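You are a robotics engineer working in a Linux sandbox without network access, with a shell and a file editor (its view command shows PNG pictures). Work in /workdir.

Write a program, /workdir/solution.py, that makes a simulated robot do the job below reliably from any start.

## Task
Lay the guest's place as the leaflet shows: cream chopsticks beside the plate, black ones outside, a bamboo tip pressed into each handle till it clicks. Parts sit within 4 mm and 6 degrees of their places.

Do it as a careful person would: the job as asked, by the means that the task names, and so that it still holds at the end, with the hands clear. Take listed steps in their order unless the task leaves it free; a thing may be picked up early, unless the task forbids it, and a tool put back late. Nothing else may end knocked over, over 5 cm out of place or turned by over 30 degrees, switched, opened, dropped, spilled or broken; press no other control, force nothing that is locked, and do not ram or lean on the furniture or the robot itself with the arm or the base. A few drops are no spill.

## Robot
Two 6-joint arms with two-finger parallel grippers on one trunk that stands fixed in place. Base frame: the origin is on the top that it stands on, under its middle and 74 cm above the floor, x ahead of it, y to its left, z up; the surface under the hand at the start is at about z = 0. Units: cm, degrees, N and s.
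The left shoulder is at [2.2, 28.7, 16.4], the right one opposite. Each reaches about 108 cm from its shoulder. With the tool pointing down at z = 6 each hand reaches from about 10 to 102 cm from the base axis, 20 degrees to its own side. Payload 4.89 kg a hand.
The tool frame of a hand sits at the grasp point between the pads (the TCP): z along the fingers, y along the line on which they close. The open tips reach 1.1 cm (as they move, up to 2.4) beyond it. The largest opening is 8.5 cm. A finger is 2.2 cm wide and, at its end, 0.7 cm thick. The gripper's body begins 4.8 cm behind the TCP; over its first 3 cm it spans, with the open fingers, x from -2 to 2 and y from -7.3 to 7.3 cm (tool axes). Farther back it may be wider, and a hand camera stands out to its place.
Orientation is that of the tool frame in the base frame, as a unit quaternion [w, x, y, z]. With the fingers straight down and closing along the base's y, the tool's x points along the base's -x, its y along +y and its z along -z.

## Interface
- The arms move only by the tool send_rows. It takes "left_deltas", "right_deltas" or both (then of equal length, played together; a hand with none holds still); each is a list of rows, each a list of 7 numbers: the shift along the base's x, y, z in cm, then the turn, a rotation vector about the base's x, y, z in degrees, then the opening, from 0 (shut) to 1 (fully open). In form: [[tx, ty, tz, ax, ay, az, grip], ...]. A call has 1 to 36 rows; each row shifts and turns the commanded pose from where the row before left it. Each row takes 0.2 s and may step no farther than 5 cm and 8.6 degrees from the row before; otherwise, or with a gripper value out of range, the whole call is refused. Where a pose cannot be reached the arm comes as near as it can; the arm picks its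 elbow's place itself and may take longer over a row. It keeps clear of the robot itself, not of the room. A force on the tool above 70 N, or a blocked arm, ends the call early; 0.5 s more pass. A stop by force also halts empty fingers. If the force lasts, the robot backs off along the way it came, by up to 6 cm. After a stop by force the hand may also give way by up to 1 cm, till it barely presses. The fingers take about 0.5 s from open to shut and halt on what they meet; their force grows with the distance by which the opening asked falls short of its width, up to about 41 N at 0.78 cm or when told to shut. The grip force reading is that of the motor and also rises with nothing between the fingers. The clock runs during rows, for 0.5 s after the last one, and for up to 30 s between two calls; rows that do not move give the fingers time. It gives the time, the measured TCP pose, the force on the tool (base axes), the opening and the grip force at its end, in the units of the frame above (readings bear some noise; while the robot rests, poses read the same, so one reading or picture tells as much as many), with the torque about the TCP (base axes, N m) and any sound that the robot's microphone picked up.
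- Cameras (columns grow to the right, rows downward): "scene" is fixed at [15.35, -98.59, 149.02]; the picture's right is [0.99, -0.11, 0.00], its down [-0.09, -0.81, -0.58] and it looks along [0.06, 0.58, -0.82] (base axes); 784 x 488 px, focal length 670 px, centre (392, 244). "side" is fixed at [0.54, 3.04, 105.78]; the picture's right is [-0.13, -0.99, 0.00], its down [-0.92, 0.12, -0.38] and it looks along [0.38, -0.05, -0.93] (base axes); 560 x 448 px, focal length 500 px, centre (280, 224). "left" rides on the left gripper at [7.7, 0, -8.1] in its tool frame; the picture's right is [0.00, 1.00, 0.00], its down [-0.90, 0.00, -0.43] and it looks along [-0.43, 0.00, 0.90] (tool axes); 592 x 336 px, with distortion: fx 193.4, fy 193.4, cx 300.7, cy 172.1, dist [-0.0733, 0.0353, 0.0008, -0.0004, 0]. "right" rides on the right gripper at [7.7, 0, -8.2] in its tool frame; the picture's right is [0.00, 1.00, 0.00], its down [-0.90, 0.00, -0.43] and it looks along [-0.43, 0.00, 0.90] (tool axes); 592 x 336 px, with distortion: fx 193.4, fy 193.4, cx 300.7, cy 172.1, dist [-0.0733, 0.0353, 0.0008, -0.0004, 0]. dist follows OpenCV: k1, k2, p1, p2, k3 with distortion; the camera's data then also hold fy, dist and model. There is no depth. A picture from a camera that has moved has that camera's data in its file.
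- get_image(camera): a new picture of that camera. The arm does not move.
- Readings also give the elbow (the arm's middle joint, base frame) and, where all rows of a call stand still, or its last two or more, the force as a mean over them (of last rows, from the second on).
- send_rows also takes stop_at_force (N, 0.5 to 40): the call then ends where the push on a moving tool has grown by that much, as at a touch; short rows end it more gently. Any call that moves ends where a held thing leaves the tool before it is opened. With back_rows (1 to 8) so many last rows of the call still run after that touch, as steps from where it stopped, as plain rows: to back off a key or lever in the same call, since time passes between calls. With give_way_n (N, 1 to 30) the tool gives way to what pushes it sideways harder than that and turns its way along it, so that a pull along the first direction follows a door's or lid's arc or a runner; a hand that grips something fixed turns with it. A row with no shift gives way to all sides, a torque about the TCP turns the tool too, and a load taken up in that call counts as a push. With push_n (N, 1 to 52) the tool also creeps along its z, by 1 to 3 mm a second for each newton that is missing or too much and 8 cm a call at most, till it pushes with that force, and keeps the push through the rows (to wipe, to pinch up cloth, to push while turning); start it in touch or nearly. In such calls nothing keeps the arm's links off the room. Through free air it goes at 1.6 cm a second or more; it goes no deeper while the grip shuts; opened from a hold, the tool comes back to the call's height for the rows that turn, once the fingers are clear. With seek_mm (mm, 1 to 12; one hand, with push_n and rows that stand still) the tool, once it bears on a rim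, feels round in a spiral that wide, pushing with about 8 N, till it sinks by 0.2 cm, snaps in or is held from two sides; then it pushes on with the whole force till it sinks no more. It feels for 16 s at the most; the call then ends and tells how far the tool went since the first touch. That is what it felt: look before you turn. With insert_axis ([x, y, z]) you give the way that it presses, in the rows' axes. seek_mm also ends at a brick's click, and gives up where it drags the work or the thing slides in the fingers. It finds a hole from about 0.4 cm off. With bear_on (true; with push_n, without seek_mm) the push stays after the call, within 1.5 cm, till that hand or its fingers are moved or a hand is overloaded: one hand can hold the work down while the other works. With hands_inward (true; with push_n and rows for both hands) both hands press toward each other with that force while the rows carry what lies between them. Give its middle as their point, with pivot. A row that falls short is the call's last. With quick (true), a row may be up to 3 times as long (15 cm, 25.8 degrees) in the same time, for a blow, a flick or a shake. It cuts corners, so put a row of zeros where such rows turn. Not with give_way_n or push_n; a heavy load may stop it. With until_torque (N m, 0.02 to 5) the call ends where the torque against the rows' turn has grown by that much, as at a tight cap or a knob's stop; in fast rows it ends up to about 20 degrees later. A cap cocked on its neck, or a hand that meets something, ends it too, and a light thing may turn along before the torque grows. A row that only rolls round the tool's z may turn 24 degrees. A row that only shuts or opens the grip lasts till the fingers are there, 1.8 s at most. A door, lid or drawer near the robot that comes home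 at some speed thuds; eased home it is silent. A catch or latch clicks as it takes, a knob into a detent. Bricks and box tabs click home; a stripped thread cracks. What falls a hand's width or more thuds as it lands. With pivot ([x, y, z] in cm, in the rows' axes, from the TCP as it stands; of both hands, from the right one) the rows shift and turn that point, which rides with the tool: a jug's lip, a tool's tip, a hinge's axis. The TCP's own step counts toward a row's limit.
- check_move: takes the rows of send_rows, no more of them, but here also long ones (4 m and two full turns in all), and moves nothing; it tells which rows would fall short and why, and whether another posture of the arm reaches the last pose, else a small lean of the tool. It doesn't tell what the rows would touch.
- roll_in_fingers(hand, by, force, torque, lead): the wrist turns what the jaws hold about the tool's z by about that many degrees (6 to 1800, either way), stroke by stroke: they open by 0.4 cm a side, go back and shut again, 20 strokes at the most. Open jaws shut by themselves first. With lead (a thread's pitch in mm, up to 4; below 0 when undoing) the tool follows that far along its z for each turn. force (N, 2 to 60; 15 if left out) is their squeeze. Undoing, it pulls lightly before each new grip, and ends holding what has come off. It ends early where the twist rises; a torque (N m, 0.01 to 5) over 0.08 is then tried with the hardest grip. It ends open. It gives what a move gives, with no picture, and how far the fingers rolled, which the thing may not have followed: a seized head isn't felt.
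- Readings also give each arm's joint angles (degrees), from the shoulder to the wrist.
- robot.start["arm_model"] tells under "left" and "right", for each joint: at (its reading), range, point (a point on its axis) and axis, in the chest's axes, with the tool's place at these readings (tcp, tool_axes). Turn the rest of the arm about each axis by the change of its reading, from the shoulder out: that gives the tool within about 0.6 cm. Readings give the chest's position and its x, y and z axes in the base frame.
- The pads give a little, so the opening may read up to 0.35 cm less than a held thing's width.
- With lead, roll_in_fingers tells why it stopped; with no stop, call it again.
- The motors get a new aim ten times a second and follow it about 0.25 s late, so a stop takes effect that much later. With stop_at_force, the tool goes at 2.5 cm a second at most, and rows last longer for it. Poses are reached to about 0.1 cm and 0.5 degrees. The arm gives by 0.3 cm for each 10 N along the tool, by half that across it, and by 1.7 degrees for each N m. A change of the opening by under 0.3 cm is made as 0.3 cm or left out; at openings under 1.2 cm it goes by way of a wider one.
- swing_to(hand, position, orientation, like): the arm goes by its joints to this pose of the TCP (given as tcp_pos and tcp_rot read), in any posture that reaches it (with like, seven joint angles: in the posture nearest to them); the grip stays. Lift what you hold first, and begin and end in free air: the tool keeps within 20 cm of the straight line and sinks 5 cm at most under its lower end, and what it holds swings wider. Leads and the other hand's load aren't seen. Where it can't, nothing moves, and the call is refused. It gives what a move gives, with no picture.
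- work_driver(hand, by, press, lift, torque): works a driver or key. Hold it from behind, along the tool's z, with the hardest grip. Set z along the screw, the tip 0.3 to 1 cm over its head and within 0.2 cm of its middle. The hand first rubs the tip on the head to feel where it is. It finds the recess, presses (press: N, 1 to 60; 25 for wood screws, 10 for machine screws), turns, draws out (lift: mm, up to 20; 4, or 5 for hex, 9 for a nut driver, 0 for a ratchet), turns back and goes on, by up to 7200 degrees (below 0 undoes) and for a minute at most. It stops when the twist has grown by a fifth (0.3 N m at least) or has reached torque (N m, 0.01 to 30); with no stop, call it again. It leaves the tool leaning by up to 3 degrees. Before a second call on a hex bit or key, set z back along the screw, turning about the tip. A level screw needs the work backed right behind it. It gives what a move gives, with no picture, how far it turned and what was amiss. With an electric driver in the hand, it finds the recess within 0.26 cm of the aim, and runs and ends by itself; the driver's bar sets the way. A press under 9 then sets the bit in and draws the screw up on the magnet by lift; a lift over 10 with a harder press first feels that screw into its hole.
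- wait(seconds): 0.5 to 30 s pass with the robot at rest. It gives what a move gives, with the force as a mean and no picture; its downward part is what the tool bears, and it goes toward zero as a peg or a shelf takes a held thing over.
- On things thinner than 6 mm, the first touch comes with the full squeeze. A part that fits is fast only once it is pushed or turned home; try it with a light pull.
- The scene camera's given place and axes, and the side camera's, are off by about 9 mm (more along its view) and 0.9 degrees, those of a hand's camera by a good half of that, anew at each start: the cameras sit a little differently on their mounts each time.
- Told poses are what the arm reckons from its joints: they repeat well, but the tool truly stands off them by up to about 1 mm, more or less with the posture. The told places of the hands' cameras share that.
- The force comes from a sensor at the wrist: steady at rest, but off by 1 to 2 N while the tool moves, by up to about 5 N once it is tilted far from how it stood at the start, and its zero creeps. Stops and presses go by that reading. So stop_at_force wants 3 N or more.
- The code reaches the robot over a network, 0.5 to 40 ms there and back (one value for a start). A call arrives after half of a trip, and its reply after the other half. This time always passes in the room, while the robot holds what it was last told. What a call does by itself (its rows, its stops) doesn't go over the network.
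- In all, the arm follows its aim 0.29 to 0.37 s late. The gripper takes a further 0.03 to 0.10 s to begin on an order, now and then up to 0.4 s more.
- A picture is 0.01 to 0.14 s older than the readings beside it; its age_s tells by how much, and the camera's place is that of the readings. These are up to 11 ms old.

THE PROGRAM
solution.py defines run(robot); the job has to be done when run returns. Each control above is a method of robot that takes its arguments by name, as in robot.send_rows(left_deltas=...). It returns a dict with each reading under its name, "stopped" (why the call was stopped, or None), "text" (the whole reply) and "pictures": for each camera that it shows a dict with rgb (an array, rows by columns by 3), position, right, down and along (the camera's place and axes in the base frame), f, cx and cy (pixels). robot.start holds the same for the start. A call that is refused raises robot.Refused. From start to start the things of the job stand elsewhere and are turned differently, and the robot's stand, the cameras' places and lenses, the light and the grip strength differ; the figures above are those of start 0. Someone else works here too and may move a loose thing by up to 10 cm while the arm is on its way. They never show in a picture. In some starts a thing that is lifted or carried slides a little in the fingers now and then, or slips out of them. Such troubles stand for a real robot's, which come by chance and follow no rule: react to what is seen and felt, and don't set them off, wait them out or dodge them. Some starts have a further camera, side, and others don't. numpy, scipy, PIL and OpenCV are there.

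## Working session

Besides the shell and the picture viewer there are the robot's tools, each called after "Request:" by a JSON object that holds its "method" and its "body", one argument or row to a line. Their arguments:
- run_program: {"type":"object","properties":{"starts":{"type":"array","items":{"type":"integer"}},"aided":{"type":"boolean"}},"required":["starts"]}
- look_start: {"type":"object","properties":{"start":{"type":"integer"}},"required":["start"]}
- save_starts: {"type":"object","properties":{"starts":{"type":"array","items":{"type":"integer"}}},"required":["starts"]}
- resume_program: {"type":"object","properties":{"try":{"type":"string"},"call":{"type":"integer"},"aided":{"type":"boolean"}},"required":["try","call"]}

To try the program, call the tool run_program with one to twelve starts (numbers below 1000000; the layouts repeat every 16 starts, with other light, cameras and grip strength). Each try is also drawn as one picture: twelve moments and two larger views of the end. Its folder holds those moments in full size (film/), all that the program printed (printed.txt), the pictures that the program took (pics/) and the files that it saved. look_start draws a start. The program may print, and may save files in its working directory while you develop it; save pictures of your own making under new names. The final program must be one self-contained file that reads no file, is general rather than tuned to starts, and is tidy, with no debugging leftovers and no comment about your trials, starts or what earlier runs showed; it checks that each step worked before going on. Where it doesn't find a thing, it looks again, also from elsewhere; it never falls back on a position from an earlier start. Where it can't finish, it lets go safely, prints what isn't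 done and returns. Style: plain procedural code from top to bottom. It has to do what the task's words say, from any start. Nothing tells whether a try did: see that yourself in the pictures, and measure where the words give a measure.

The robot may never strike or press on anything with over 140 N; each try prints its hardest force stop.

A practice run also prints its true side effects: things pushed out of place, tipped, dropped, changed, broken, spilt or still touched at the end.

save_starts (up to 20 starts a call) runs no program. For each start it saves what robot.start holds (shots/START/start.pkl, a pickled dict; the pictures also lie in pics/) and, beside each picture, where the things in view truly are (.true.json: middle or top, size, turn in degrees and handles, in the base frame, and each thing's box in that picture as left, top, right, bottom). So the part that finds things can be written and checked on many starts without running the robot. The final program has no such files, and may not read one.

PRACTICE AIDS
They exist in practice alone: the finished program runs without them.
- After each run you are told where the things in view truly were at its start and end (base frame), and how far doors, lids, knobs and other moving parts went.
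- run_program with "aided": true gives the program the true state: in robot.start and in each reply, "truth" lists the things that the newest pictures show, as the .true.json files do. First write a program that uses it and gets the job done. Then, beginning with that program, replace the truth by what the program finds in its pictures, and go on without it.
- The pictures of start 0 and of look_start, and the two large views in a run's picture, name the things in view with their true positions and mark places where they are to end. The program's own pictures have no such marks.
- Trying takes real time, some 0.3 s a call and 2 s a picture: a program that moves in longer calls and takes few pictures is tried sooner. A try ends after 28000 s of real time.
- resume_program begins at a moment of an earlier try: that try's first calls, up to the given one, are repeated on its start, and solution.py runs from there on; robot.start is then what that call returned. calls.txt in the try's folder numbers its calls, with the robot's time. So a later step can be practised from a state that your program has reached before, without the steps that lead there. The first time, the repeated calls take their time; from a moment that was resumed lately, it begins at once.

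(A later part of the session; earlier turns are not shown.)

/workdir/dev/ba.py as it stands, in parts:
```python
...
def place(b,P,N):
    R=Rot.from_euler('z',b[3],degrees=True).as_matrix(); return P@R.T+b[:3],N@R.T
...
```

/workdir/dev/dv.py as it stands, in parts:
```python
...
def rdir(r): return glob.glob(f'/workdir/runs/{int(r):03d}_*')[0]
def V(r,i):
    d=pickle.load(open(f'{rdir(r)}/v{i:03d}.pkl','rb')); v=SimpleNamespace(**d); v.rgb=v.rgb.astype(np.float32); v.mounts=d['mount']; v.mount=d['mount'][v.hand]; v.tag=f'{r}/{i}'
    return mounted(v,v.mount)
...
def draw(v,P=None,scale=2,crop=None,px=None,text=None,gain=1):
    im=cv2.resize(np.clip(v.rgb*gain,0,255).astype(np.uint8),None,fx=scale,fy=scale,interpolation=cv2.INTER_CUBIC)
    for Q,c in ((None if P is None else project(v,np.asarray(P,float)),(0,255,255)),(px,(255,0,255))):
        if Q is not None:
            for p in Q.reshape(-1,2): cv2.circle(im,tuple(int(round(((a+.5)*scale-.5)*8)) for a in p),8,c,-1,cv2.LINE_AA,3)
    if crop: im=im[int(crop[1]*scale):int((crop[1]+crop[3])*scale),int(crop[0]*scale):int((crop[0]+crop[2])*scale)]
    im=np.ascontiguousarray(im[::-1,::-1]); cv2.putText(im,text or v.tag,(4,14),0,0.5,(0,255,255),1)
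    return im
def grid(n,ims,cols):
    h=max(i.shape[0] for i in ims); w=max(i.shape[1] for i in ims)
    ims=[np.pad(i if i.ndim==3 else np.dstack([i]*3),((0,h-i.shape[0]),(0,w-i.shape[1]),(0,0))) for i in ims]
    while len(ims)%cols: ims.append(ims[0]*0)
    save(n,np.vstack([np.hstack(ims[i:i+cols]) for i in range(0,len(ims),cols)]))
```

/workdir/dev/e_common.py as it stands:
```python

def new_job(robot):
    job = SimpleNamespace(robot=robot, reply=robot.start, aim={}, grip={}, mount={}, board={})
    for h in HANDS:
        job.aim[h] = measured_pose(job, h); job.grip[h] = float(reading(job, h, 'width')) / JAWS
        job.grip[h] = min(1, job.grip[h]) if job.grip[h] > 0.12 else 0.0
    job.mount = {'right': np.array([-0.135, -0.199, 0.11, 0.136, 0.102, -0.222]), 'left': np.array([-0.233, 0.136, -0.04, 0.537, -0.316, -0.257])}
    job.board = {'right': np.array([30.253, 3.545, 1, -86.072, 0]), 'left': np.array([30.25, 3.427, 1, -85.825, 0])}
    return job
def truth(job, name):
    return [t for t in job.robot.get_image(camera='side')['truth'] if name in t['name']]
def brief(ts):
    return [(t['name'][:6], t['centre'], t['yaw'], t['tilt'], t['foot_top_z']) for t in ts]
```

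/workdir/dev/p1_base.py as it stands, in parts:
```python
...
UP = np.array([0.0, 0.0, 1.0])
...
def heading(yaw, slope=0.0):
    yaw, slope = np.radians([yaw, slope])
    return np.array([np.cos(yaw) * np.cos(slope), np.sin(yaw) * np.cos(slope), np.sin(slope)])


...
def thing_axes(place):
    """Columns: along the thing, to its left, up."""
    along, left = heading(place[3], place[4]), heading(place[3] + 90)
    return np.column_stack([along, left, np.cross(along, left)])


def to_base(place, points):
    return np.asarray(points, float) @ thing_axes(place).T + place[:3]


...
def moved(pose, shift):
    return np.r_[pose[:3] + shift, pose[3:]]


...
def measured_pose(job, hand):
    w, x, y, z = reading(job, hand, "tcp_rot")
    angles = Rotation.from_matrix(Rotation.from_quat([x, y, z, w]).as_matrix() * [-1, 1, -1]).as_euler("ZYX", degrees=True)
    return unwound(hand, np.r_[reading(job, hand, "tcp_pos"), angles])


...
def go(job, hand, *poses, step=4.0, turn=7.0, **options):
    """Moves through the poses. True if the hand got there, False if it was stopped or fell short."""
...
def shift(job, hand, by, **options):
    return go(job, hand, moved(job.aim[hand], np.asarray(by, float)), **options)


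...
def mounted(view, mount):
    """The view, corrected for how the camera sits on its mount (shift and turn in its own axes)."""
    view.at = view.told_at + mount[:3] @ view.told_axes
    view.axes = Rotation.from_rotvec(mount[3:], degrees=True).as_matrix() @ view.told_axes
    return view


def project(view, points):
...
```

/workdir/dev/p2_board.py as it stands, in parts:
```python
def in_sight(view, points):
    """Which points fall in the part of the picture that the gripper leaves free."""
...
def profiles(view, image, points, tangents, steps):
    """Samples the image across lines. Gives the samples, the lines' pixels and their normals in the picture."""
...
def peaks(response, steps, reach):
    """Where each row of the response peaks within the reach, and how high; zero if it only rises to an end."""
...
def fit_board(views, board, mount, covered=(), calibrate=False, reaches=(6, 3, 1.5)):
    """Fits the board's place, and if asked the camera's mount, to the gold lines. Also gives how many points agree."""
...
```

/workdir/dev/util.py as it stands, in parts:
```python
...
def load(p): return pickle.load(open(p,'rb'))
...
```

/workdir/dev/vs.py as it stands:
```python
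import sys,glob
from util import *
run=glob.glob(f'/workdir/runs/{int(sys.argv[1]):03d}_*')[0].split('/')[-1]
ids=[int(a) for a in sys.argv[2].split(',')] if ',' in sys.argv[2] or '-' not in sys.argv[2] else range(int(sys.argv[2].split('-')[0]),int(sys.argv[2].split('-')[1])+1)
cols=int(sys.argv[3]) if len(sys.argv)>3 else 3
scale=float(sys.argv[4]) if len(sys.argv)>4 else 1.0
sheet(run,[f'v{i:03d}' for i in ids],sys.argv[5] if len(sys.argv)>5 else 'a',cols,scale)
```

```bash
cd /workdir; cut -c1-330 runs/011_start0/printed.txt; cd dev; python3 vs.py 11 0-11 3 1.0
```

```text
  [v000 right ]
  [v001 right ]
grip right t 152.8 [ 41.97 -21.3    3.58   2.8   20.28   0.04] F [0.6, 0.1, 0.4] T [0.0, 0.1, 0.01] w 0.53 37.5
  [v002 right ]
  [v003 right ]
True
  [v004 left ]
pre left t 159.3 [25.5  -0.89  4.09  4.13 -8.15  0.05] F [-0.6, 1.3, 7.5] T [0.0, 0.07, 0.0] w 1.82 0.6
  [v005 left ]
grip left t 160.4 [25.52 -0.95  4.14  3.11 -8.26 -0.11] F [-1.2, -2.5, 9.5] T [0.01, -0.02, -0.53] w 0.92 40.4
  [v006 left ]
[41.79  0.41  4.61  3.74 15.9   0.  ] True
standoff right t 163.9 [42.48  0.45  4.61  3.56 16.22 -0.19] F [0.0, -0.3, 0.6] T [0.06, 0.0, -0.03] w 0.53 38.0
  [v007 right ]
  [v008 left ]
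zero right t 165.1 [42.48  0.45  4.61  3.56 16.22 -0.19] F [-0.2, -0.5, 0.9] T [0.08, -0.05, -0.02] w 0.53 37.8
zero left t 165.1 [25.54 -1.    4.13  3.24 -8.25 -0.35] F [-0.8, -4.3, 8.5] T [-0.04, 0.01, -0.51] w 0.92 40.5
0 -0.6 [-0.5 -0.2  0.3] [-0.5 -4.9  8.7] 0.53 [ 0.02 -0.05 -0.03]
1 -0.43 [-0.3 -0.8  0.2] [-0.5 -4.9  8.3] 0.53 [ 0.13 -0.02 -0.05]
2 -0.33 [-0.8 -0.6  0.4] [-0.6 -5.1  8.7] 0.53 [ 0.1  -0.1  -0.03]
3 -0.23 [ 0.3 -0.5 -0.1] [-0.6 -5.1  8.4] 0.53 [ 0.08  0.06 -0.03]
4 -0.07 [0.1 1.1 0.3] [-0.6 -5.2  8.3] 0.53 [-0.06  0.06 -0.03]
  [v009 right ]
5 0.01 [0.4 0.3 0.1] [-0.6 -5.3  8.3] 0.53 [-0.04  0.09  0.  ]
6 0.14 [ 1.2  2.8 -0.8] [-0.6 -5.4  8.5] 0.53 [-0.04  0.11 -0.1 ]
7 0.28 [0.  0.2 0.7] [-1.  -5.1  8.1] 0.53 [ 0.02  0.02 -0.03]
8 0.36 [ 1.6 -0.6  2.9] [-1.3 -5.2  8. ] 0.53 [0.03 0.13 0.01]
9 0.46 [0.6 2.3 0.9] [-1.2 -5.2  8. ] 0.53 [ 0.05  0.03 -0.11]
  [v010 right ]
10 0.61 [2.9 0.5 2.9] [-1.7 -5.3  8. ] 0.53 [-0.04  0.14  0.01]
11 0.7 [2.9 2.6 3.5] [-1.6 -5.4  7.8] 0.53 [-0.04  0.18 -0.07]
12 0.83 [2.8 0.9 3.8] [-1.5 -5.2  7.3] 0.53 [-0.05  0.14 -0.01]
13 0.89 [3.4 2.7 3.4] [-2.2 -5.5  7.3] 0.53 [-0.02  0.14 -0.1 ]
14 0.94 [6.4 2.8 2.8] [-2.  -5.3  7.2] 0.53 [ 0.03  0.08 -0.13]
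  [v011 right ]
15 0.98 [9.2 2.4 1.8] [-3.6 -5.3  7.8] 0.53 [ 0.08  0.   -0.13]
16 1.01 [12.   2.2  3. ] [-4.3 -5.5  7.6] 0.53 [ 0.03  0.02 -0.09]
17 1.04 [13.7  2.   3. ] [-5.9 -5.2  8.1] 0.53 [ 0.05 -0.06 -0.09]
18 1.07 [14.4  1.7  2.3] [-6.8 -5.2  8.2] 0.53 [ 0.06 -0.08 -0.08]
19 1.09 [16.9  3.   3.7] [-7.8 -5.5  8.3] 0.53 [ 0.12 -0.03 -0.14]
  [v012 right ]
20 1.15 [18.7  3.6  3.3] [-9.5 -5.6  8.3] 0.53 [ 0.08 -0.09 -0.14]
21 1.23 [21.2  3.2  2.9] [-11.3  -5.5   8.5] 0.53 [ 0.12 -0.11 -0.15]
  [v013 right ]
  [v014 left ]
[('bamboo', [39.7, 0.3, 3.3], -87.0, 86, [2.7, 4.0]), ('bamboo', [41.3, -26.5, 2.0], -87.0, 90, [1.6, 2.4]), ('bamboo', [41.5, -31.4, 2.0], -87.0, 90, [1.6, 2.4]), ('bamboo', [41.7, -36.5, 2.0], -87.0, 90, [1.6, 2.4])] [('cream ', [28.2, 1.6, 2.1], -87.0, 86, [1.0, 3.1]), ('cream ', [28.4, -0.9, 2.1], 174.0, 85, [1.0, 3.2])]
```

View /workdir/view/a.png

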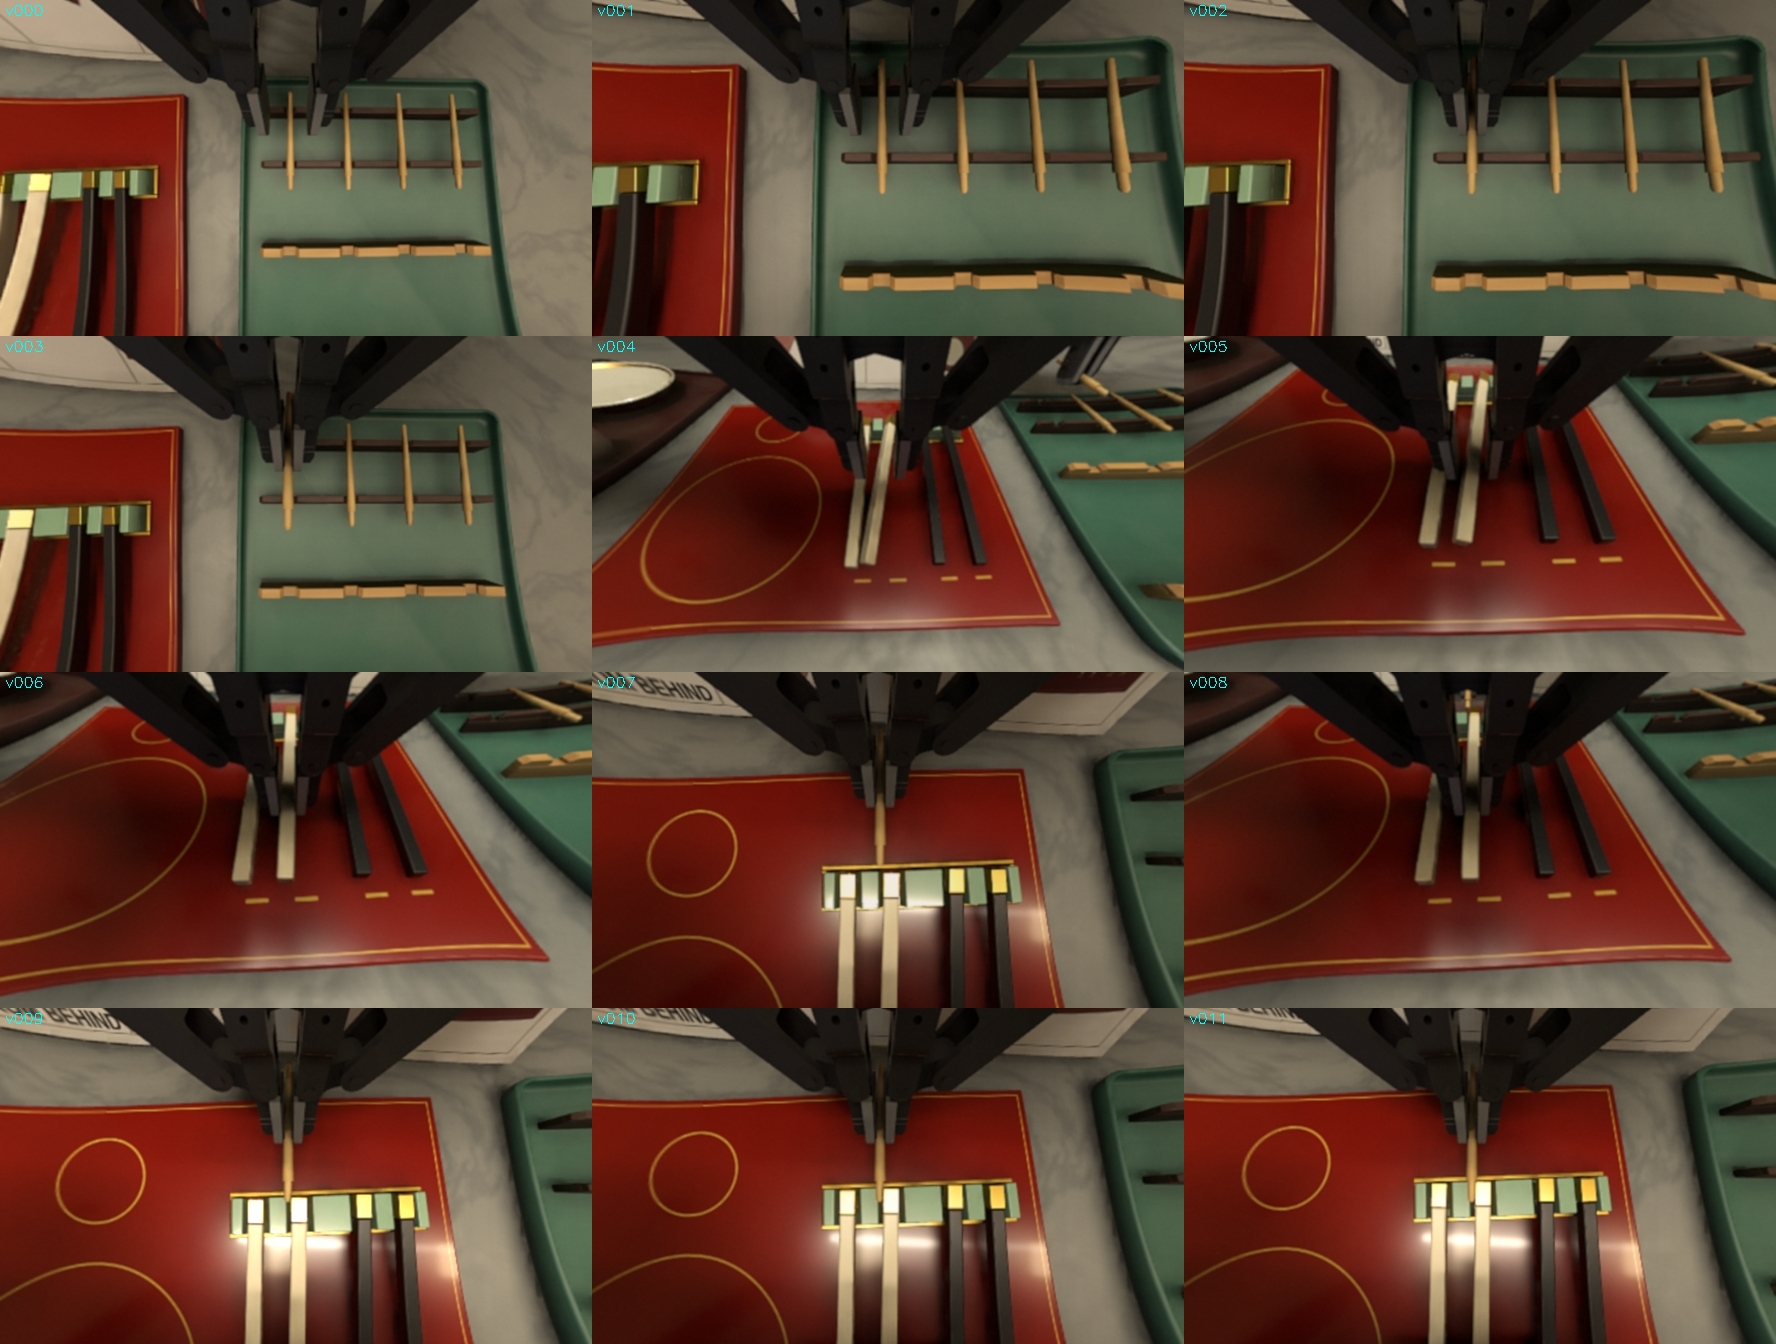

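```bash
cd /workdir/dev; python3 - <<'EOF'
from dv import *
for i in range(0,8):
    v=V(11,i)
    print(i,v.hand,v.t,[ (np.round(b,2),n) for b,m,n in (fit_board([v],np.array([29.9,y,1,-86,0]),v.mount,covered=('rest','handle'),reaches=(10,5,2,1.5)) for y in (3.3,5.1))],[t['centre'] for t in v.truth if 'board' in t['name']])
for i in range(8,20):
    v=V(9,i); print(i,v.t,[t['centre'] for t in v.truth if 'board' in t['name'] or 'rest' in t['name']])
EOF
python3 vs.py 9 10,12,14,16 2 1.3; sed -n 88,104p ../runs/011_start0/calls.txt
```

```text
0 right 149.7 [(array([ 30.31,   3.32,   1.  , -85.13,   0.  ]), 26), (array([ 30.17,   4.76,   1.  , -85.07,   0.  ]), 59)] [[30.0, 4.8, 0.7]]
1 right 151.7 [(array([ 30.29,   3.27,   1.  , -85.15,   0.  ]), 14), (array([ 30.12,   4.75,   1.  , -84.95,   0.  ]), 41)] [[30.0, 4.8, 0.7]]
2 right 152.8 [(array([ 30.3 ,   3.27,   1.  , -85.15,   0.  ]), 13), (array([ 30.13,   4.76,   1.  , -84.95,   0.  ]), 41)] [[30.0, 4.8, 0.7]]
3 right 154.4 [(array([ 30.27,   3.32,   1.  , -85.07,   0.  ]), 24), (array([ 30.14,   4.77,   1.  , -85.01,   0.  ]), 56)] [[30.0, 4.8, 0.7]]
4 left 157.6 [(array([ 29.97,   4.72,   1.  , -84.81,   0.  ]), 181), (array([ 29.97,   4.72,   1.  , -84.81,   0.  ]), 181)] [[30.0, 4.8, 0.7]]
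5 left 159.3 [(array([ 29.98,   4.79,   1.  , -84.79,   0.  ]), 108), (array([ 29.98,   4.79,   1.  , -84.79,   0.  ]), 108)] [[30.0, 4.8, 0.7]]
6 left 160.4 [(array([ 29.93,   4.98,   1.  , -84.46,   0.  ]), 111), (array([ 29.93,   4.98,   1.  , -84.46,   0.  ]), 111)] [[29.9, 5.0, 0.7]]
7 right 163.9 [(array([ 30.08,   5.12,   1.  , -84.8 ,   0.  ]), 89), (array([ 30.08,   5.12,   1.  , -84.8 ,   0.  ]), 89)] [[29.9, 5.0, 0.7]]
8 40.5 [[30.2, 3.4, 0.7], [36.3, -4.2, 2.3]]
9 44.7 [[30.2, 3.4, 0.7], [36.3, -4.2, 2.3]]
10 53.6 [[30.2, 3.4, 0.7], [36.3, -4.2, 2.3]]
11 60.9 [[30.2, 3.4, 0.7], [36.3, -4.2, 2.3]]
12 70.1 [[30.2, 3.4, 0.7], [36.3, -4.2, 2.3]]
13 78.1 [[30.2, 3.4, 0.7], [36.3, -4.2, 2.3]]
14 87.2 [[30.2, 3.4, 0.7], [36.3, -4.2, 2.3]]
15 94.8 [[30.2, 3.4, 0.7], [36.3, -4.3, 2.3]]
16 104.3 [[30.2, 3.4, 0.7], [36.3, -4.3, 2.3]]
17 113.6 [[30.2, 3.4, 0.7], [36.5, -2.4, 2.3]]
18 119.7 [[30.2, 3.4, 0.7], [36.5, -2.4, 2.3]]
19 123.3 [[30.2, 3.4, 0.7], [36.5, -2.4, 2.3]]
88 141.8 s send_rows
89 141.9 s get_image
90 141.9 s get_image
91 145.6 s send_rows
92 146.9 s send_rows
93 148.2 s send_rows
94 149.7 s send_rows
95 149.8 s get_image
96 151.7 s send_rows
97 151.7 s get_image
98 152.8 s send_rows
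99 152.9 s get_image
100 154.4 s send_rows
101 154.4 s get_image
102 154.4 s check_move
103 157.6 s send_rows
104 157.6 s get_image
```

View /workdir/runs/011_start0/film.png

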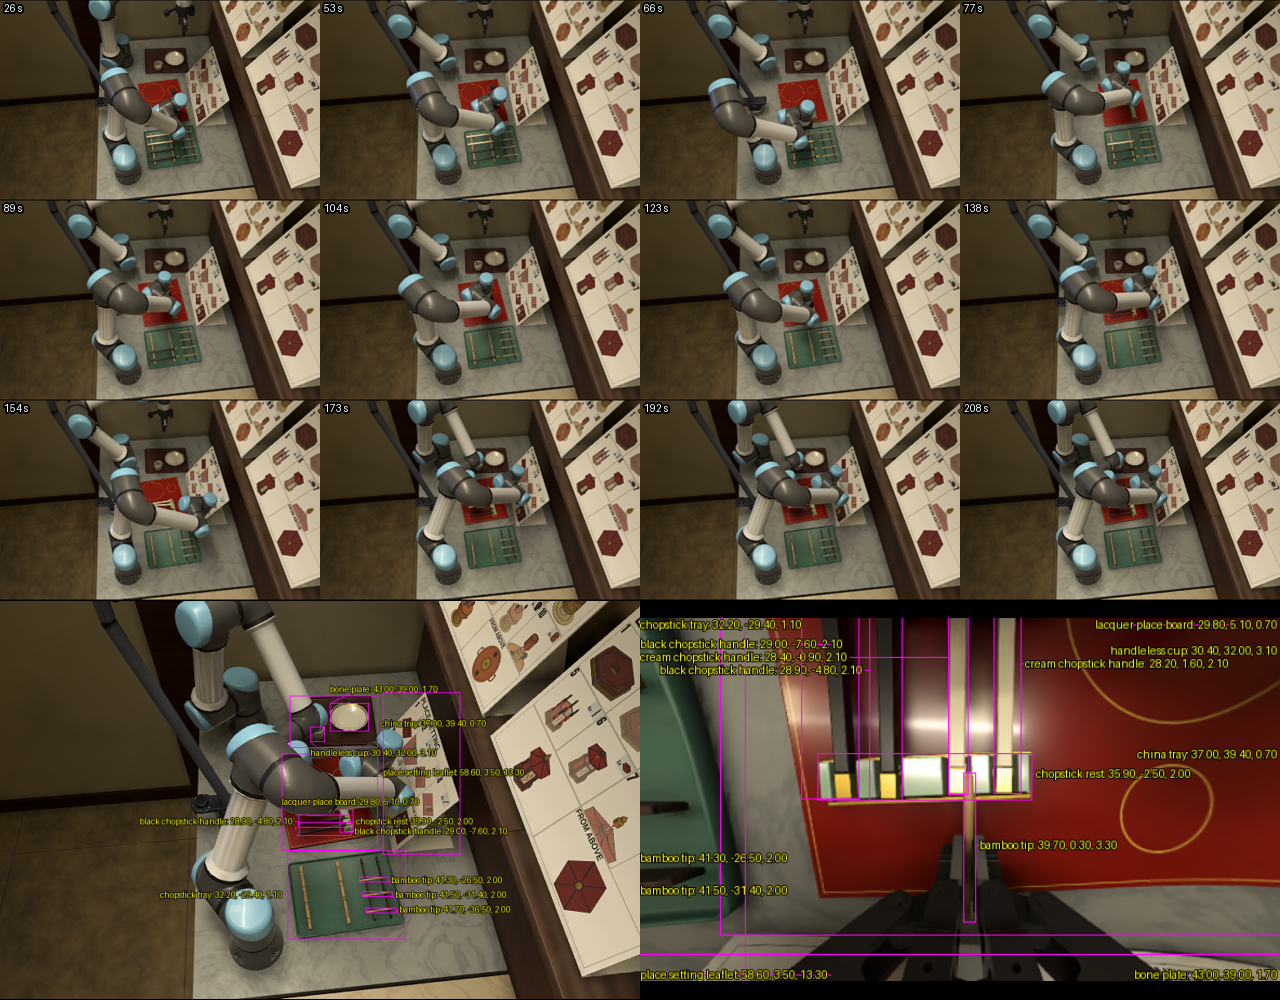

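```bash
cd /workdir/dev; cat >> dv.py <<'EOF'
def ortho(v,place,hx,hy,res,z=0):
    x,y=np.meshgrid(np.arange(-hx*res,hx*res+1)/res,np.arange(hy*res,-hy*res-1,-1)/res)
    P=to_base(np.asarray(place,float),np.stack([x,y,0*x+z],-1))
    px=project(v,P).astype(np.float32)
    return cv2.remap(v.rgb,px,None,cv2.INTER_CUBIC)
def ruled(im,hx,hy,res,gain=1.2):
    im=np.clip(im*gain,0,255).astype(np.uint8)
    for k in np.arange(-int(hx*2),int(hx*2)+1)/2:
        x=int(round((k+hx)*res)); cv2.line(im,(x,0),(x,10 if k%1 else 18),(0,255,255),1)
        if k%1==0: cv2.putText(im,str(int(k)),(x+2,28),0,0.4,(0,255,255),1)
    for k in np.arange(-int(hy*2),int(hy*2)+1)/2:
        y=int(round((hy-k)*res)); cv2.line(im,(0,y),(10 if k%1 else 18,y),(0,255,255),1)
    return im
def old(r,n,mount=None):
    d=pickle.load(open(f'{rdir(r)}/{n}.pkl','rb'))
    v=SimpleNamespace(rgb=d['rgb'].astype(np.float32),told_at=np.array(d['position']),told_axes=Rotation.from_matrix([d['right'],d['down'],d['along']]).as_matrix(),focal=np.array([d['f'],d['fy']]),centre=np.array([d['cx'],d['cy']]),dist=d['dist'],jaws=8.5,tag=n)
    return mounted(v,np.array(mount))
MR=[-0.135, -0.199, 0.11, 0.136, 0.102, -0.222]; ML=[-0.233, 0.136, -0.04, 0.537, -0.316, -0.257]
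EOF
python3 - <<'EOF'
from dv import *
R=110
ims=[ruled(ortho(V(11,1),[41.08,-21.35,2.0,3,0],7.5,1.2,R),7.5,1.2,R),
 ruled(ortho(V(11,2),[41.08,-21.35,2.0,3,0],7.5,1.2,R),7.5,1.2,R,2),
 ruled(ortho(V(10,2),np.r_[to_base(np.array([29.97,3.35,1,-86.26,0]),[8.2,5.47,1.8]),-86.26,0],7.5,1.7,R),7.5,1.7,R,1),
 ruled(ortho(V(10,1),np.r_[to_base(np.array([29.93,3.33,1,-86.27,0]),[8.2,5.47,1.8]),-86.26,0],7.5,1.7,R),7.5,1.7,R,1),
 ruled(ortho(old(4,'tips_top',MR),[26.3+5,-27.05+.26,2.65,3,0],7.5,1.2,R),7.5,1.2,R,1)]
grid('a',ims,1)
ims=[ruled(ortho(old(4,'plate_top',ML),[43,39,2.9,0,0],8,8,50),8,8,50,1),ruled(ortho(old(4,'rest_top',ML),[30.4,32,5.7,0,0],4,4,100),4,4,100,1)]
grid('b',ims,2)
EOF
```

```text
(no output)
```

View /workdir/view/a.png

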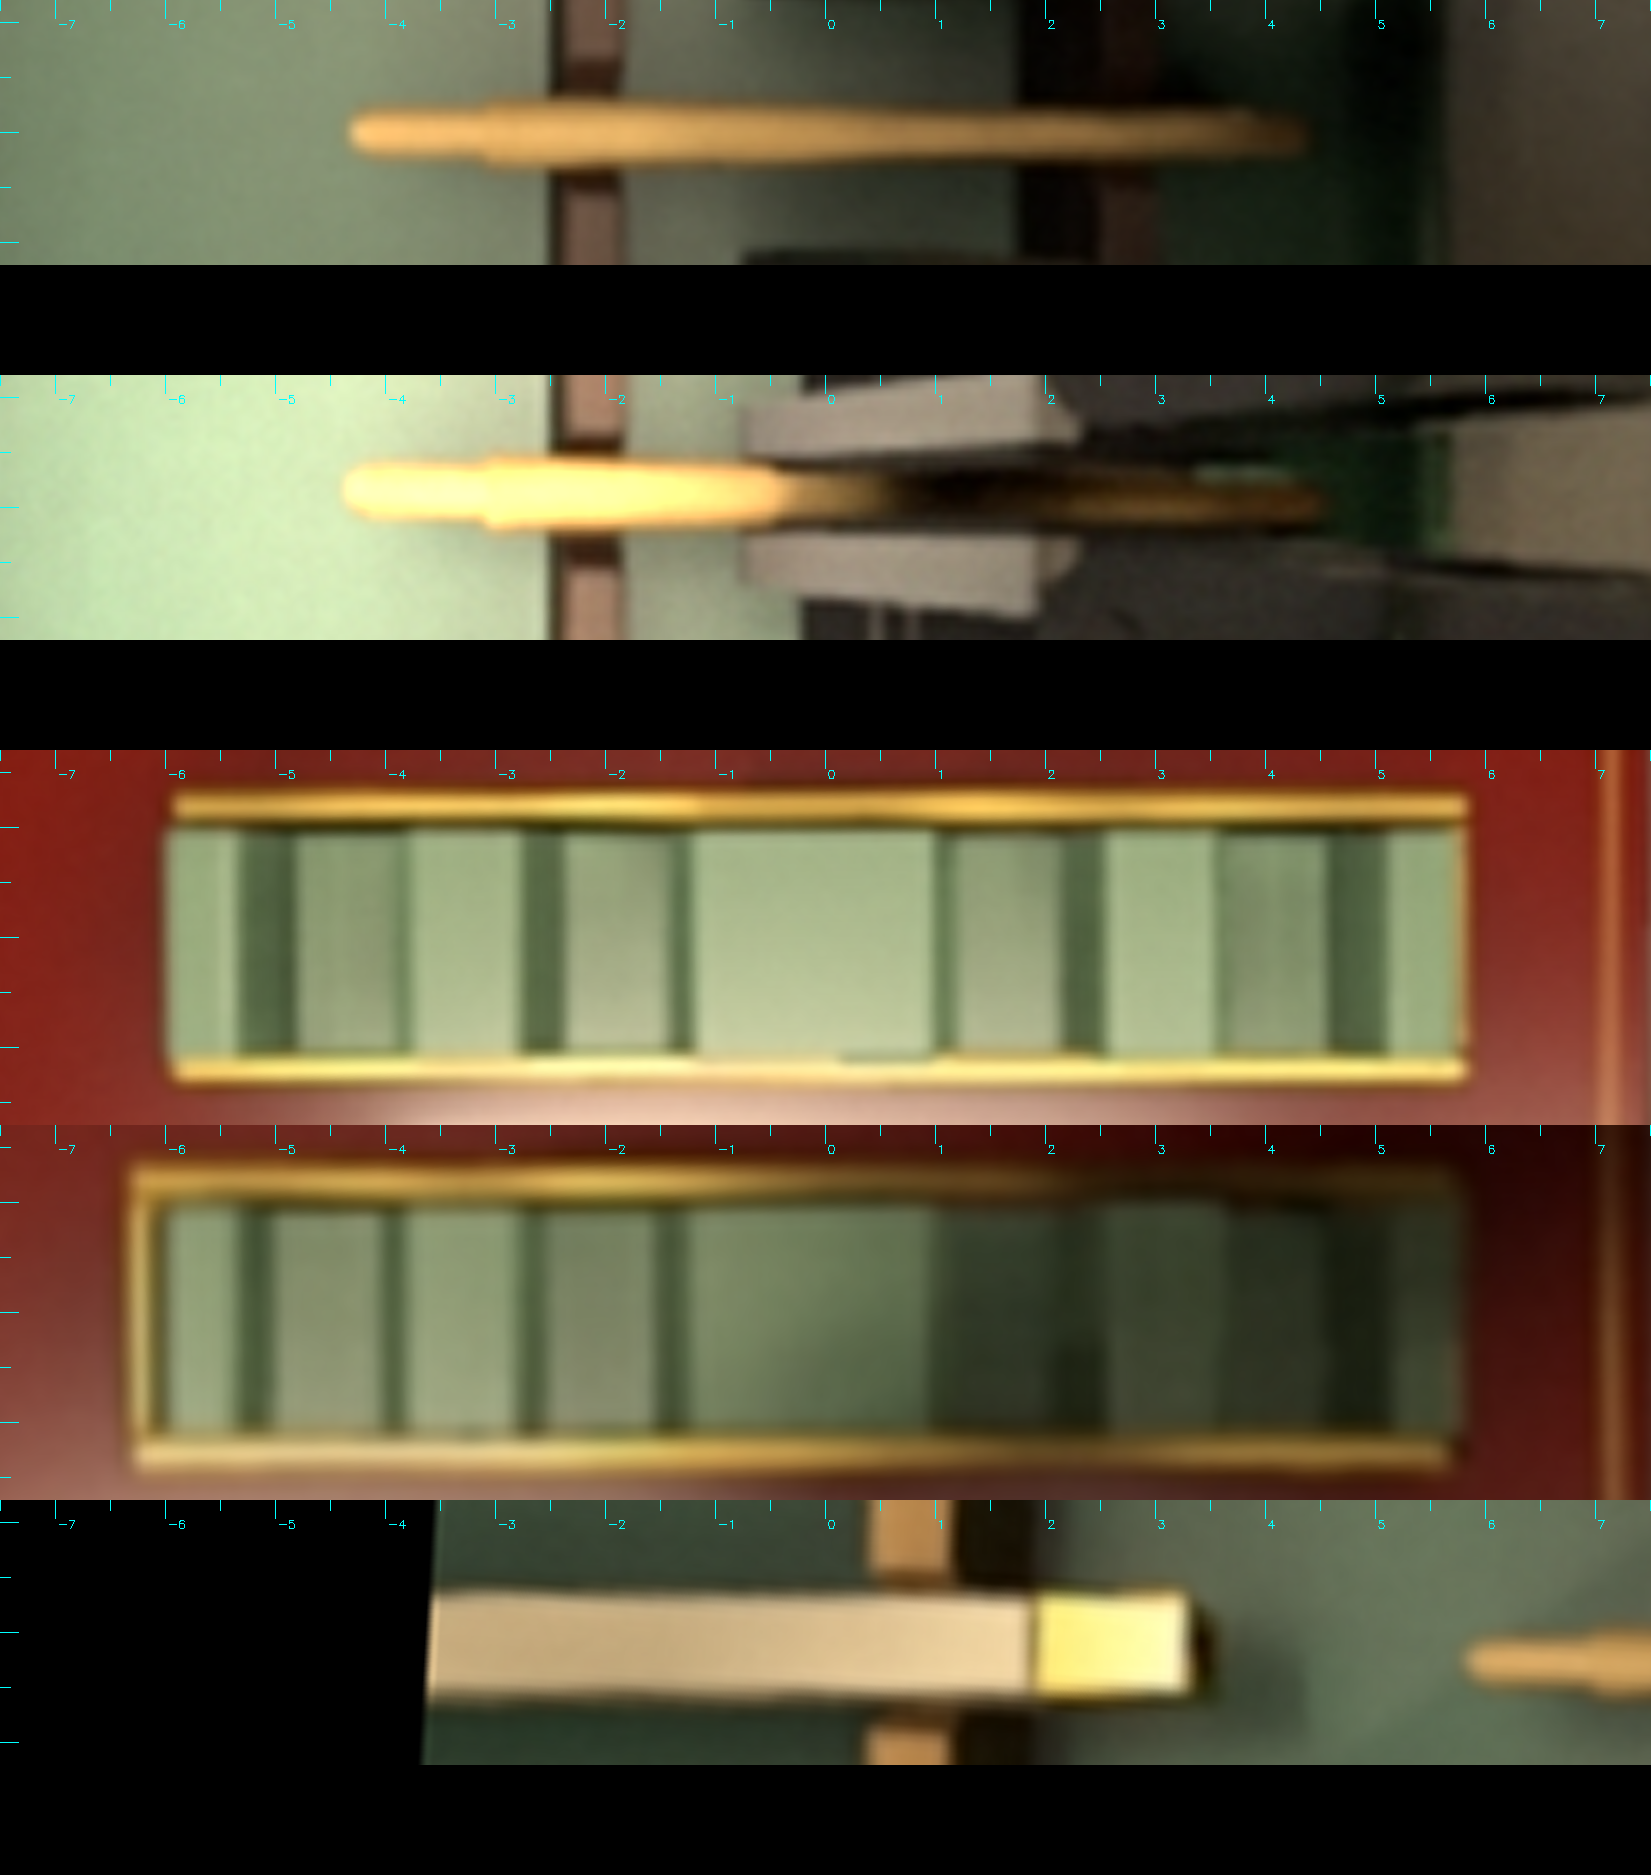

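View /workdir/view/b.png

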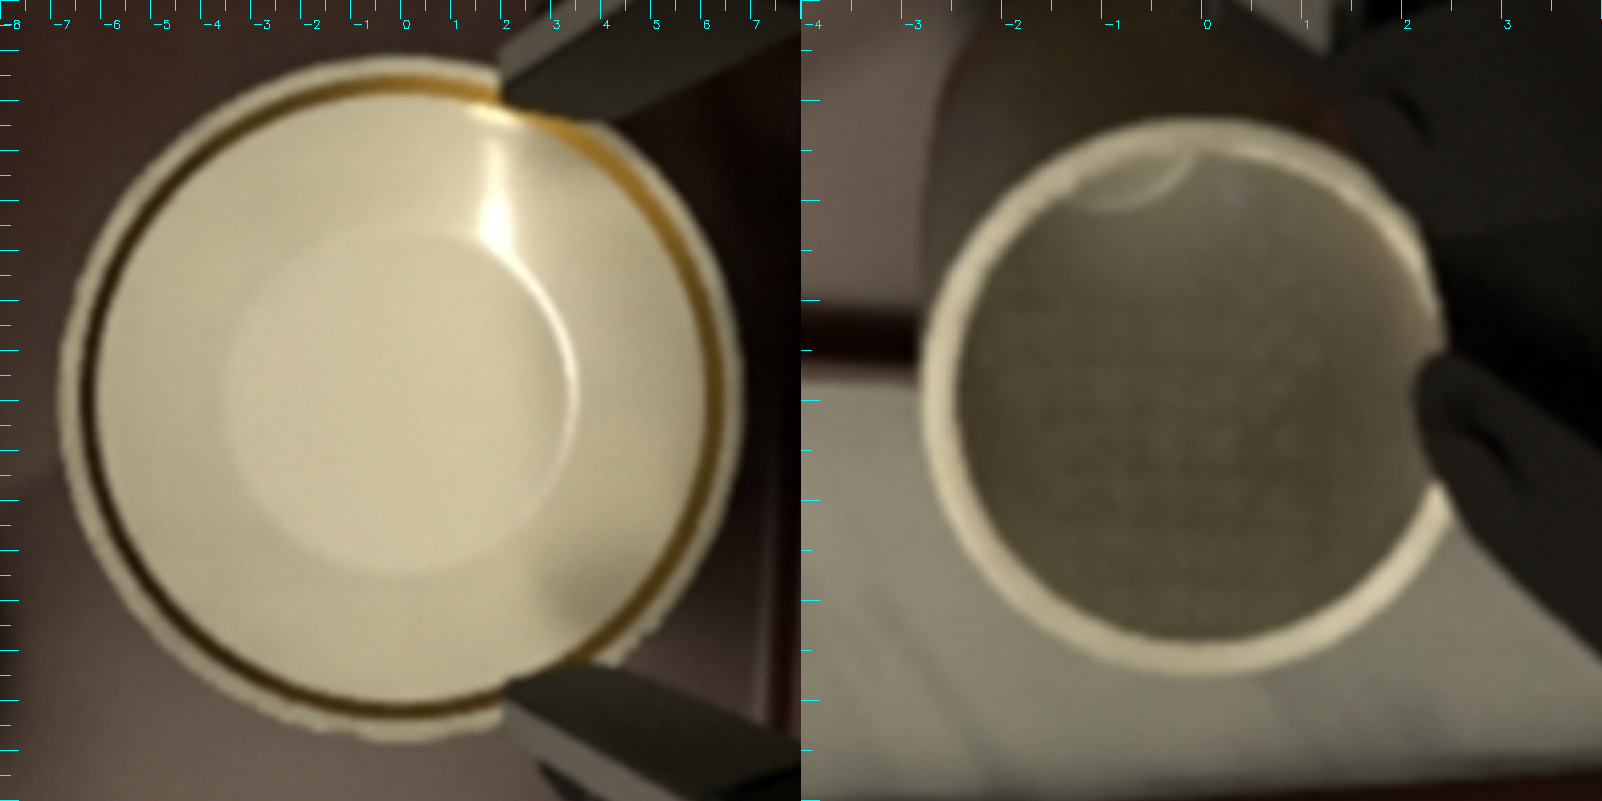

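```bash
cd /workdir/dev; cat > p3_things.py <<'EOF'


# ---------------------------------------------------------------- the things

def outline(kind):
    """Points on a thing's edges as seen from above, with the edges' directions, about its middle."""
    along, across, edges = [1, 0, 0], [0, 1, 0], []
    if kind in ("plate", "cup"):
        radii, height = ((6.87,), 1.2) if kind == "plate" else ((2.8, 2.46), 2.6)
        edges = [(heading(angle) * radius + height * UP, heading(angle + 90)) for radius in radii for angle in range(0, 360, 8)]
    for side in (-1, 1):
        if kind == "rest":
            edges += [([side * x, y, 0.9], across) for x in (1.11, 2.69, 3.71, 5.29, 5.94) for y in (-0.6, 0.0, 0.6)]
            edges += [([end * x, side * 1.07, z], along) for end in (-1, 1)
                      for x, z in ((0.3, 0.9), (0.8, 0.9), (1.9, 0.1), (3.0, 0.9), (3.4, 0.9), (4.5, 0.1), (5.6, 0.9))]
        elif kind == "tip":
            edges += [([x, side * np.interp(x, (-3.2, -3.1, 4.3), (0.23, 0.32, 0.17)), 0], along) for x in np.arange(-3.85, 4.0, 0.42)]
            edges += [([side * 4.32, y, 0], across) for y in (-0.02, 0.0, 0.02)]
        elif kind in ("cream", "black"):
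            edges += [([x, side * 0.45, 0.45], along) for x in np.arange(-7.8, 8.0, 0.65)]
            edges += [([x, side * y, 0.45], across) for x in (-8.25, 6.85, 8.25) for y in (0.06, 0.18)]
    return np.array(edges, float).transpose(1, 0, 2)


def displaced(place, change):
    """The place, shifted along its own axes and turned by (along, left, up, yaw, slope)."""
    return np.r_[to_base(place, change[:3]), place[3:] + change[3:]]


def fit_thing(view, kind, place, slack=(0.4, 0.3, 3.0), free=(0, 1, 3)):
    """Fits a thing's place to its edges, within the slack (along, across, yaw). Also gives the share that agree."""
    points, tangents = outline(kind)
    seen = in_sight(view, to_base(place, points))
    if seen.sum() < 12:
        return place, 0.0
    points, tangents = points[seen], tangents[seen]
    steps = np.arange(-24, 24.01, 0.25)
    colours, pixels, normals = profiles(view, view.rgb, to_base(place, points), tangents @ thing_axes(place).T, steps)
    contrast = np.linalg.norm(ndimage.gaussian_filter1d(colours, 3.0, axis=1, order=1), axis=2) * 4

    def offsets(change):
        return np.sum((project(view, to_base(displaced(place, change), points)) - pixels) * normals, 1)

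    rates = np.array([offsets(0.01 * np.eye(5)[k]) * 100 for k in (0, 1, 3)])
    trials = np.stack(np.meshgrid(*(np.linspace(-s, s, 2 * int(s / d) + 1) for s, d in zip(slack, (0.05, 0.05, 0.5)))), -1).reshape(-1, 3)
    index = np.clip(np.round((trials @ rates - steps[0]) * 4).astype(int), 0, len(steps) - 1)
    change = np.zeros(5)
    change[[0, 1, 3]] = trials[np.log1p(contrast / 4)[np.arange(len(points)), index].sum(1).argmax()]
    free = list(free)
    for reach in (2.0, 1.25):
        expected, near = offsets(change), np.arange(-reach - 0.25, reach + 0.26, 0.25)
        found, strength = peaks(np.array([np.interp(e + near, steps, row) for e, row in zip(expected, contrast)]), near, reach)
        weight = np.sqrt(np.clip((strength - 1.5) / 6, 0, 1))

        def misfit(step):
            return np.r_[weight * (offsets(change + step @ np.eye(5)[free]) - expected - found), 0.1 * step]

        change[free] += least_squares(misfit, np.zeros(len(free)), loss="cauchy", f_scale=0.4).x
    return displaced(place, change), float(np.mean((weight > 0) & (np.abs(offsets(change) - expected - found) < 0.8)))
EOF
cat >> dv.py <<'EOF'
def kind_of(name):
    for k,n in (('cream','cream'),('black','black'),('tip','bamboo'),('rest','k rest'),('plate','plate'),('cup','cup'),('board','board')):
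        if n in name: return k
def tplace(t):
    k=kind_of(t['name']); c=list(t['centre'])
    if k in ('cream','black','tip'): return np.array(c+[t['yaw']+90,90-t['tilt']],float)
    if k=='board': c[2]=1.0
    return np.array(c+[t['yaw'],0],float)
def truths(v,k): return [tplace(t) for t in v.truth if kind_of(t['name'])==k]
EOF
cat > t5.py <<'EOF'
from dv import *
ims=[]
for r,i,k in ((9,0,'rest'),(9,1,'rest'),(9,2,'rest'),(9,4,'rest'),(10,1,'rest'),(10,2,'rest'),(10,4,'cream'),(10,8,'black'),(10,9,'black'),(10,5,'cream'),(11,0,'tip'),(11,1,'tip'),(11,2,'tip'),(11,3,'tip'),(11,7,'tip'),(9,0,'plate')):
    v=V(r,i); p=min(truths(v,k),key=lambda p:np.linalg.norm(p[:3]-v.aim[:3])); t=time.time()
    q,s=fit_thing(v,k,p); q2,s2=fit_thing(v,k,q,(0,0,0),(0,1,2,3))
    print(r,i,k,p,q,round(s,2),q2,round(s2,2),round(time.time()-t,2))
    c=project(v,q[:3]); ims.append(draw(v,to_base(q,outline(k)[0]),2.5,(int(np.clip(c[0]-42,0,500)),30,84,290),gain=1.3))
grid('a',ims,8)
EOF
python3 t5.py
cat > e10.py <<'EOF'
def run(robot):
    job = new_job(robot); h = 'right'
    rng = np.random.default_rng(0)
    def move(*poses, **k):
        job.aim[h] = measured_pose(job, h); go(job, h, *poses, **k)
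    for mode in range(3):
        for trial in range(3):
            p = np.r_[np.array([34, -5, 9]) + rng.uniform(-2, 2, 3), -86 + rng.uniform(-5, 5), 25, 0]
            move(p + np.r_[rng.uniform(-5, 5, 2), 3, 8, 0, 0]); move(moved(p, [0, 0, 2]), p); out = [measured_pose(job, h) - p]
            for k in range(3):
                if mode == 0: move(p)
                if mode == 1: move(moved(p, [0, 0, 0.5]), p, step=0.3)
                if mode == 2: move(p + [0.3, 0.3, 0.5, 1.5, 1.5, 1.5], moved(p, [0, 0, 0.3]), p, step=0.3)
                out.append(measured_pose(job, h) - p)
            shift(job, h, [0, 0, -0.6], step=0.1, stop_at_force=3); out.append(measured_pose(job, h) - moved(p, [0, 0, -0.6]))
            print(mode); print(np.array(out))
EOF
cat p1_base.py p2_board.py p3_things.py dbg.py e_common.py e10.py > ../solution.py; sed -n 78,84p ../runs/010_start0/calls.txt
```

```text
9 0 rest [ 26.2  43.2   1.4 -93.    0. ] [ 26.29  43.3    1.4  -93.37   0.  ] 0.91 [ 26.29  43.28   1.22 -93.38   0.  ] 0.91 0.03
9 1 rest [ 26.2  43.2   1.4 -93.    0. ] [ 26.31  43.29   1.4  -93.46   0.  ] 0.88 [ 26.31  43.28   1.27 -93.47   0.  ] 0.97 0.02
9 2 rest [ 26.1  43.2   1.4 -93.    0. ] [ 26.25  43.27   1.4  -93.29   0.  ] 0.72 [ 26.26  43.28   1.29 -93.25   0.  ] 0.73 0.03
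9 4 rest [ 36.3  -4.2   2.6 -86.    0. ] [ 36.38  -4.07   2.6  -86.59   0.  ] 0.56 [ 36.37  -4.11   2.29 -86.57   0.  ] 0.74 0.05
10 1 rest [ 35.8  -4.5   1.9 -86.    0. ] [ 35.8   -4.37   1.9  -85.92   0.  ] 0.95 [ 35.8   -4.4    1.78 -85.92   0.  ] 0.93 0.02
10 2 rest [ 35.8  -4.5   1.9 -86.    0. ] [ 35.84  -4.39   1.9  -86.3    0.  ] 0.72 [ 35.85  -4.37   1.75 -86.33   0.  ] 0.81 0.04
10 4 cream [ 25.9 -22.2   2.2   3.    0. ] [ 26.07 -22.13   2.2    2.52   0.  ] 0.9 [ 26.06 -22.13   2.03   2.54   0.  ] 0.94 0.03
10 8 black [ 26.4 -32.2   2.2   3.    0. ] [ 26.26 -32.11   2.2    2.35   0.  ] 0.74 [ 26.26 -32.11   2.19   2.4    0.  ] 0.73 0.03
10 9 black [28.8 -6.7  2.7  4.   4. ] [28.93 -6.74  2.71  2.92  4.  ] 0.49 [28.96 -6.68  3.07  3.34  4.  ] 0.61 0.04
10 5 cream [28.3 -0.3  2.6  4.   4. ] [28.44 -0.17  2.61  3.75  4.  ] 0.84 [28.42 -0.18  2.24  3.74  4.  ] 0.77 0.02
11 0 tip [ 41.3 -26.5   2.    3.    0. ] [ 41.35 -26.5    2.     0.53   0.  ] 0.67 [ 41.2  -27.77  -2.52   3.17   0.  ] 1.0 0.03
11 1 tip [ 41.  -21.5   2.    3.    0. ] [ 41.11 -21.32   2.     2.45   0.  ] 0.66 [ 41.1  -21.32   2.03   2.43   0.  ] 0.68 0.03
11 2 tip [ 41.  -21.4   2.3   2.   -1. ] [ 41.12 -21.22   2.3    1.95  -1.  ] 0.43 [ 41.11 -21.22   2.28   2.04  -1.  ] 0.58 0.03
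11 3 tip [ 41.  -21.4   6.3   3.   -1. ] [ 41.11 -21.29   6.3    3.02  -1.  ] 0.51 [ 41.09 -21.3    6.36   3.1   -1.  ] 0.58 0.04
11 7 tip [41.6  0.4  3.2  4.   3. ] [41.55  0.4   3.2   1.48  3.  ] 0.59 [41.55  0.4   3.1   1.54  3.  ] 0.62 0.02
9 0 plate [ 43.   39.    1.7 -93.    0. ] [ 42.82  39.2    1.7  -93.01   0.  ] 0.76 [ 42.63  39.23   1.87 -93.04   0.  ] 1.0 0.03
78 122.5 s get_image
79 124.2 s send_rows
80 125.3 s send_rows
81 126.6 s send_rows
82 127.7 s send_rows
83 129.2 s send_rows
84 130.9 s send_rows
```

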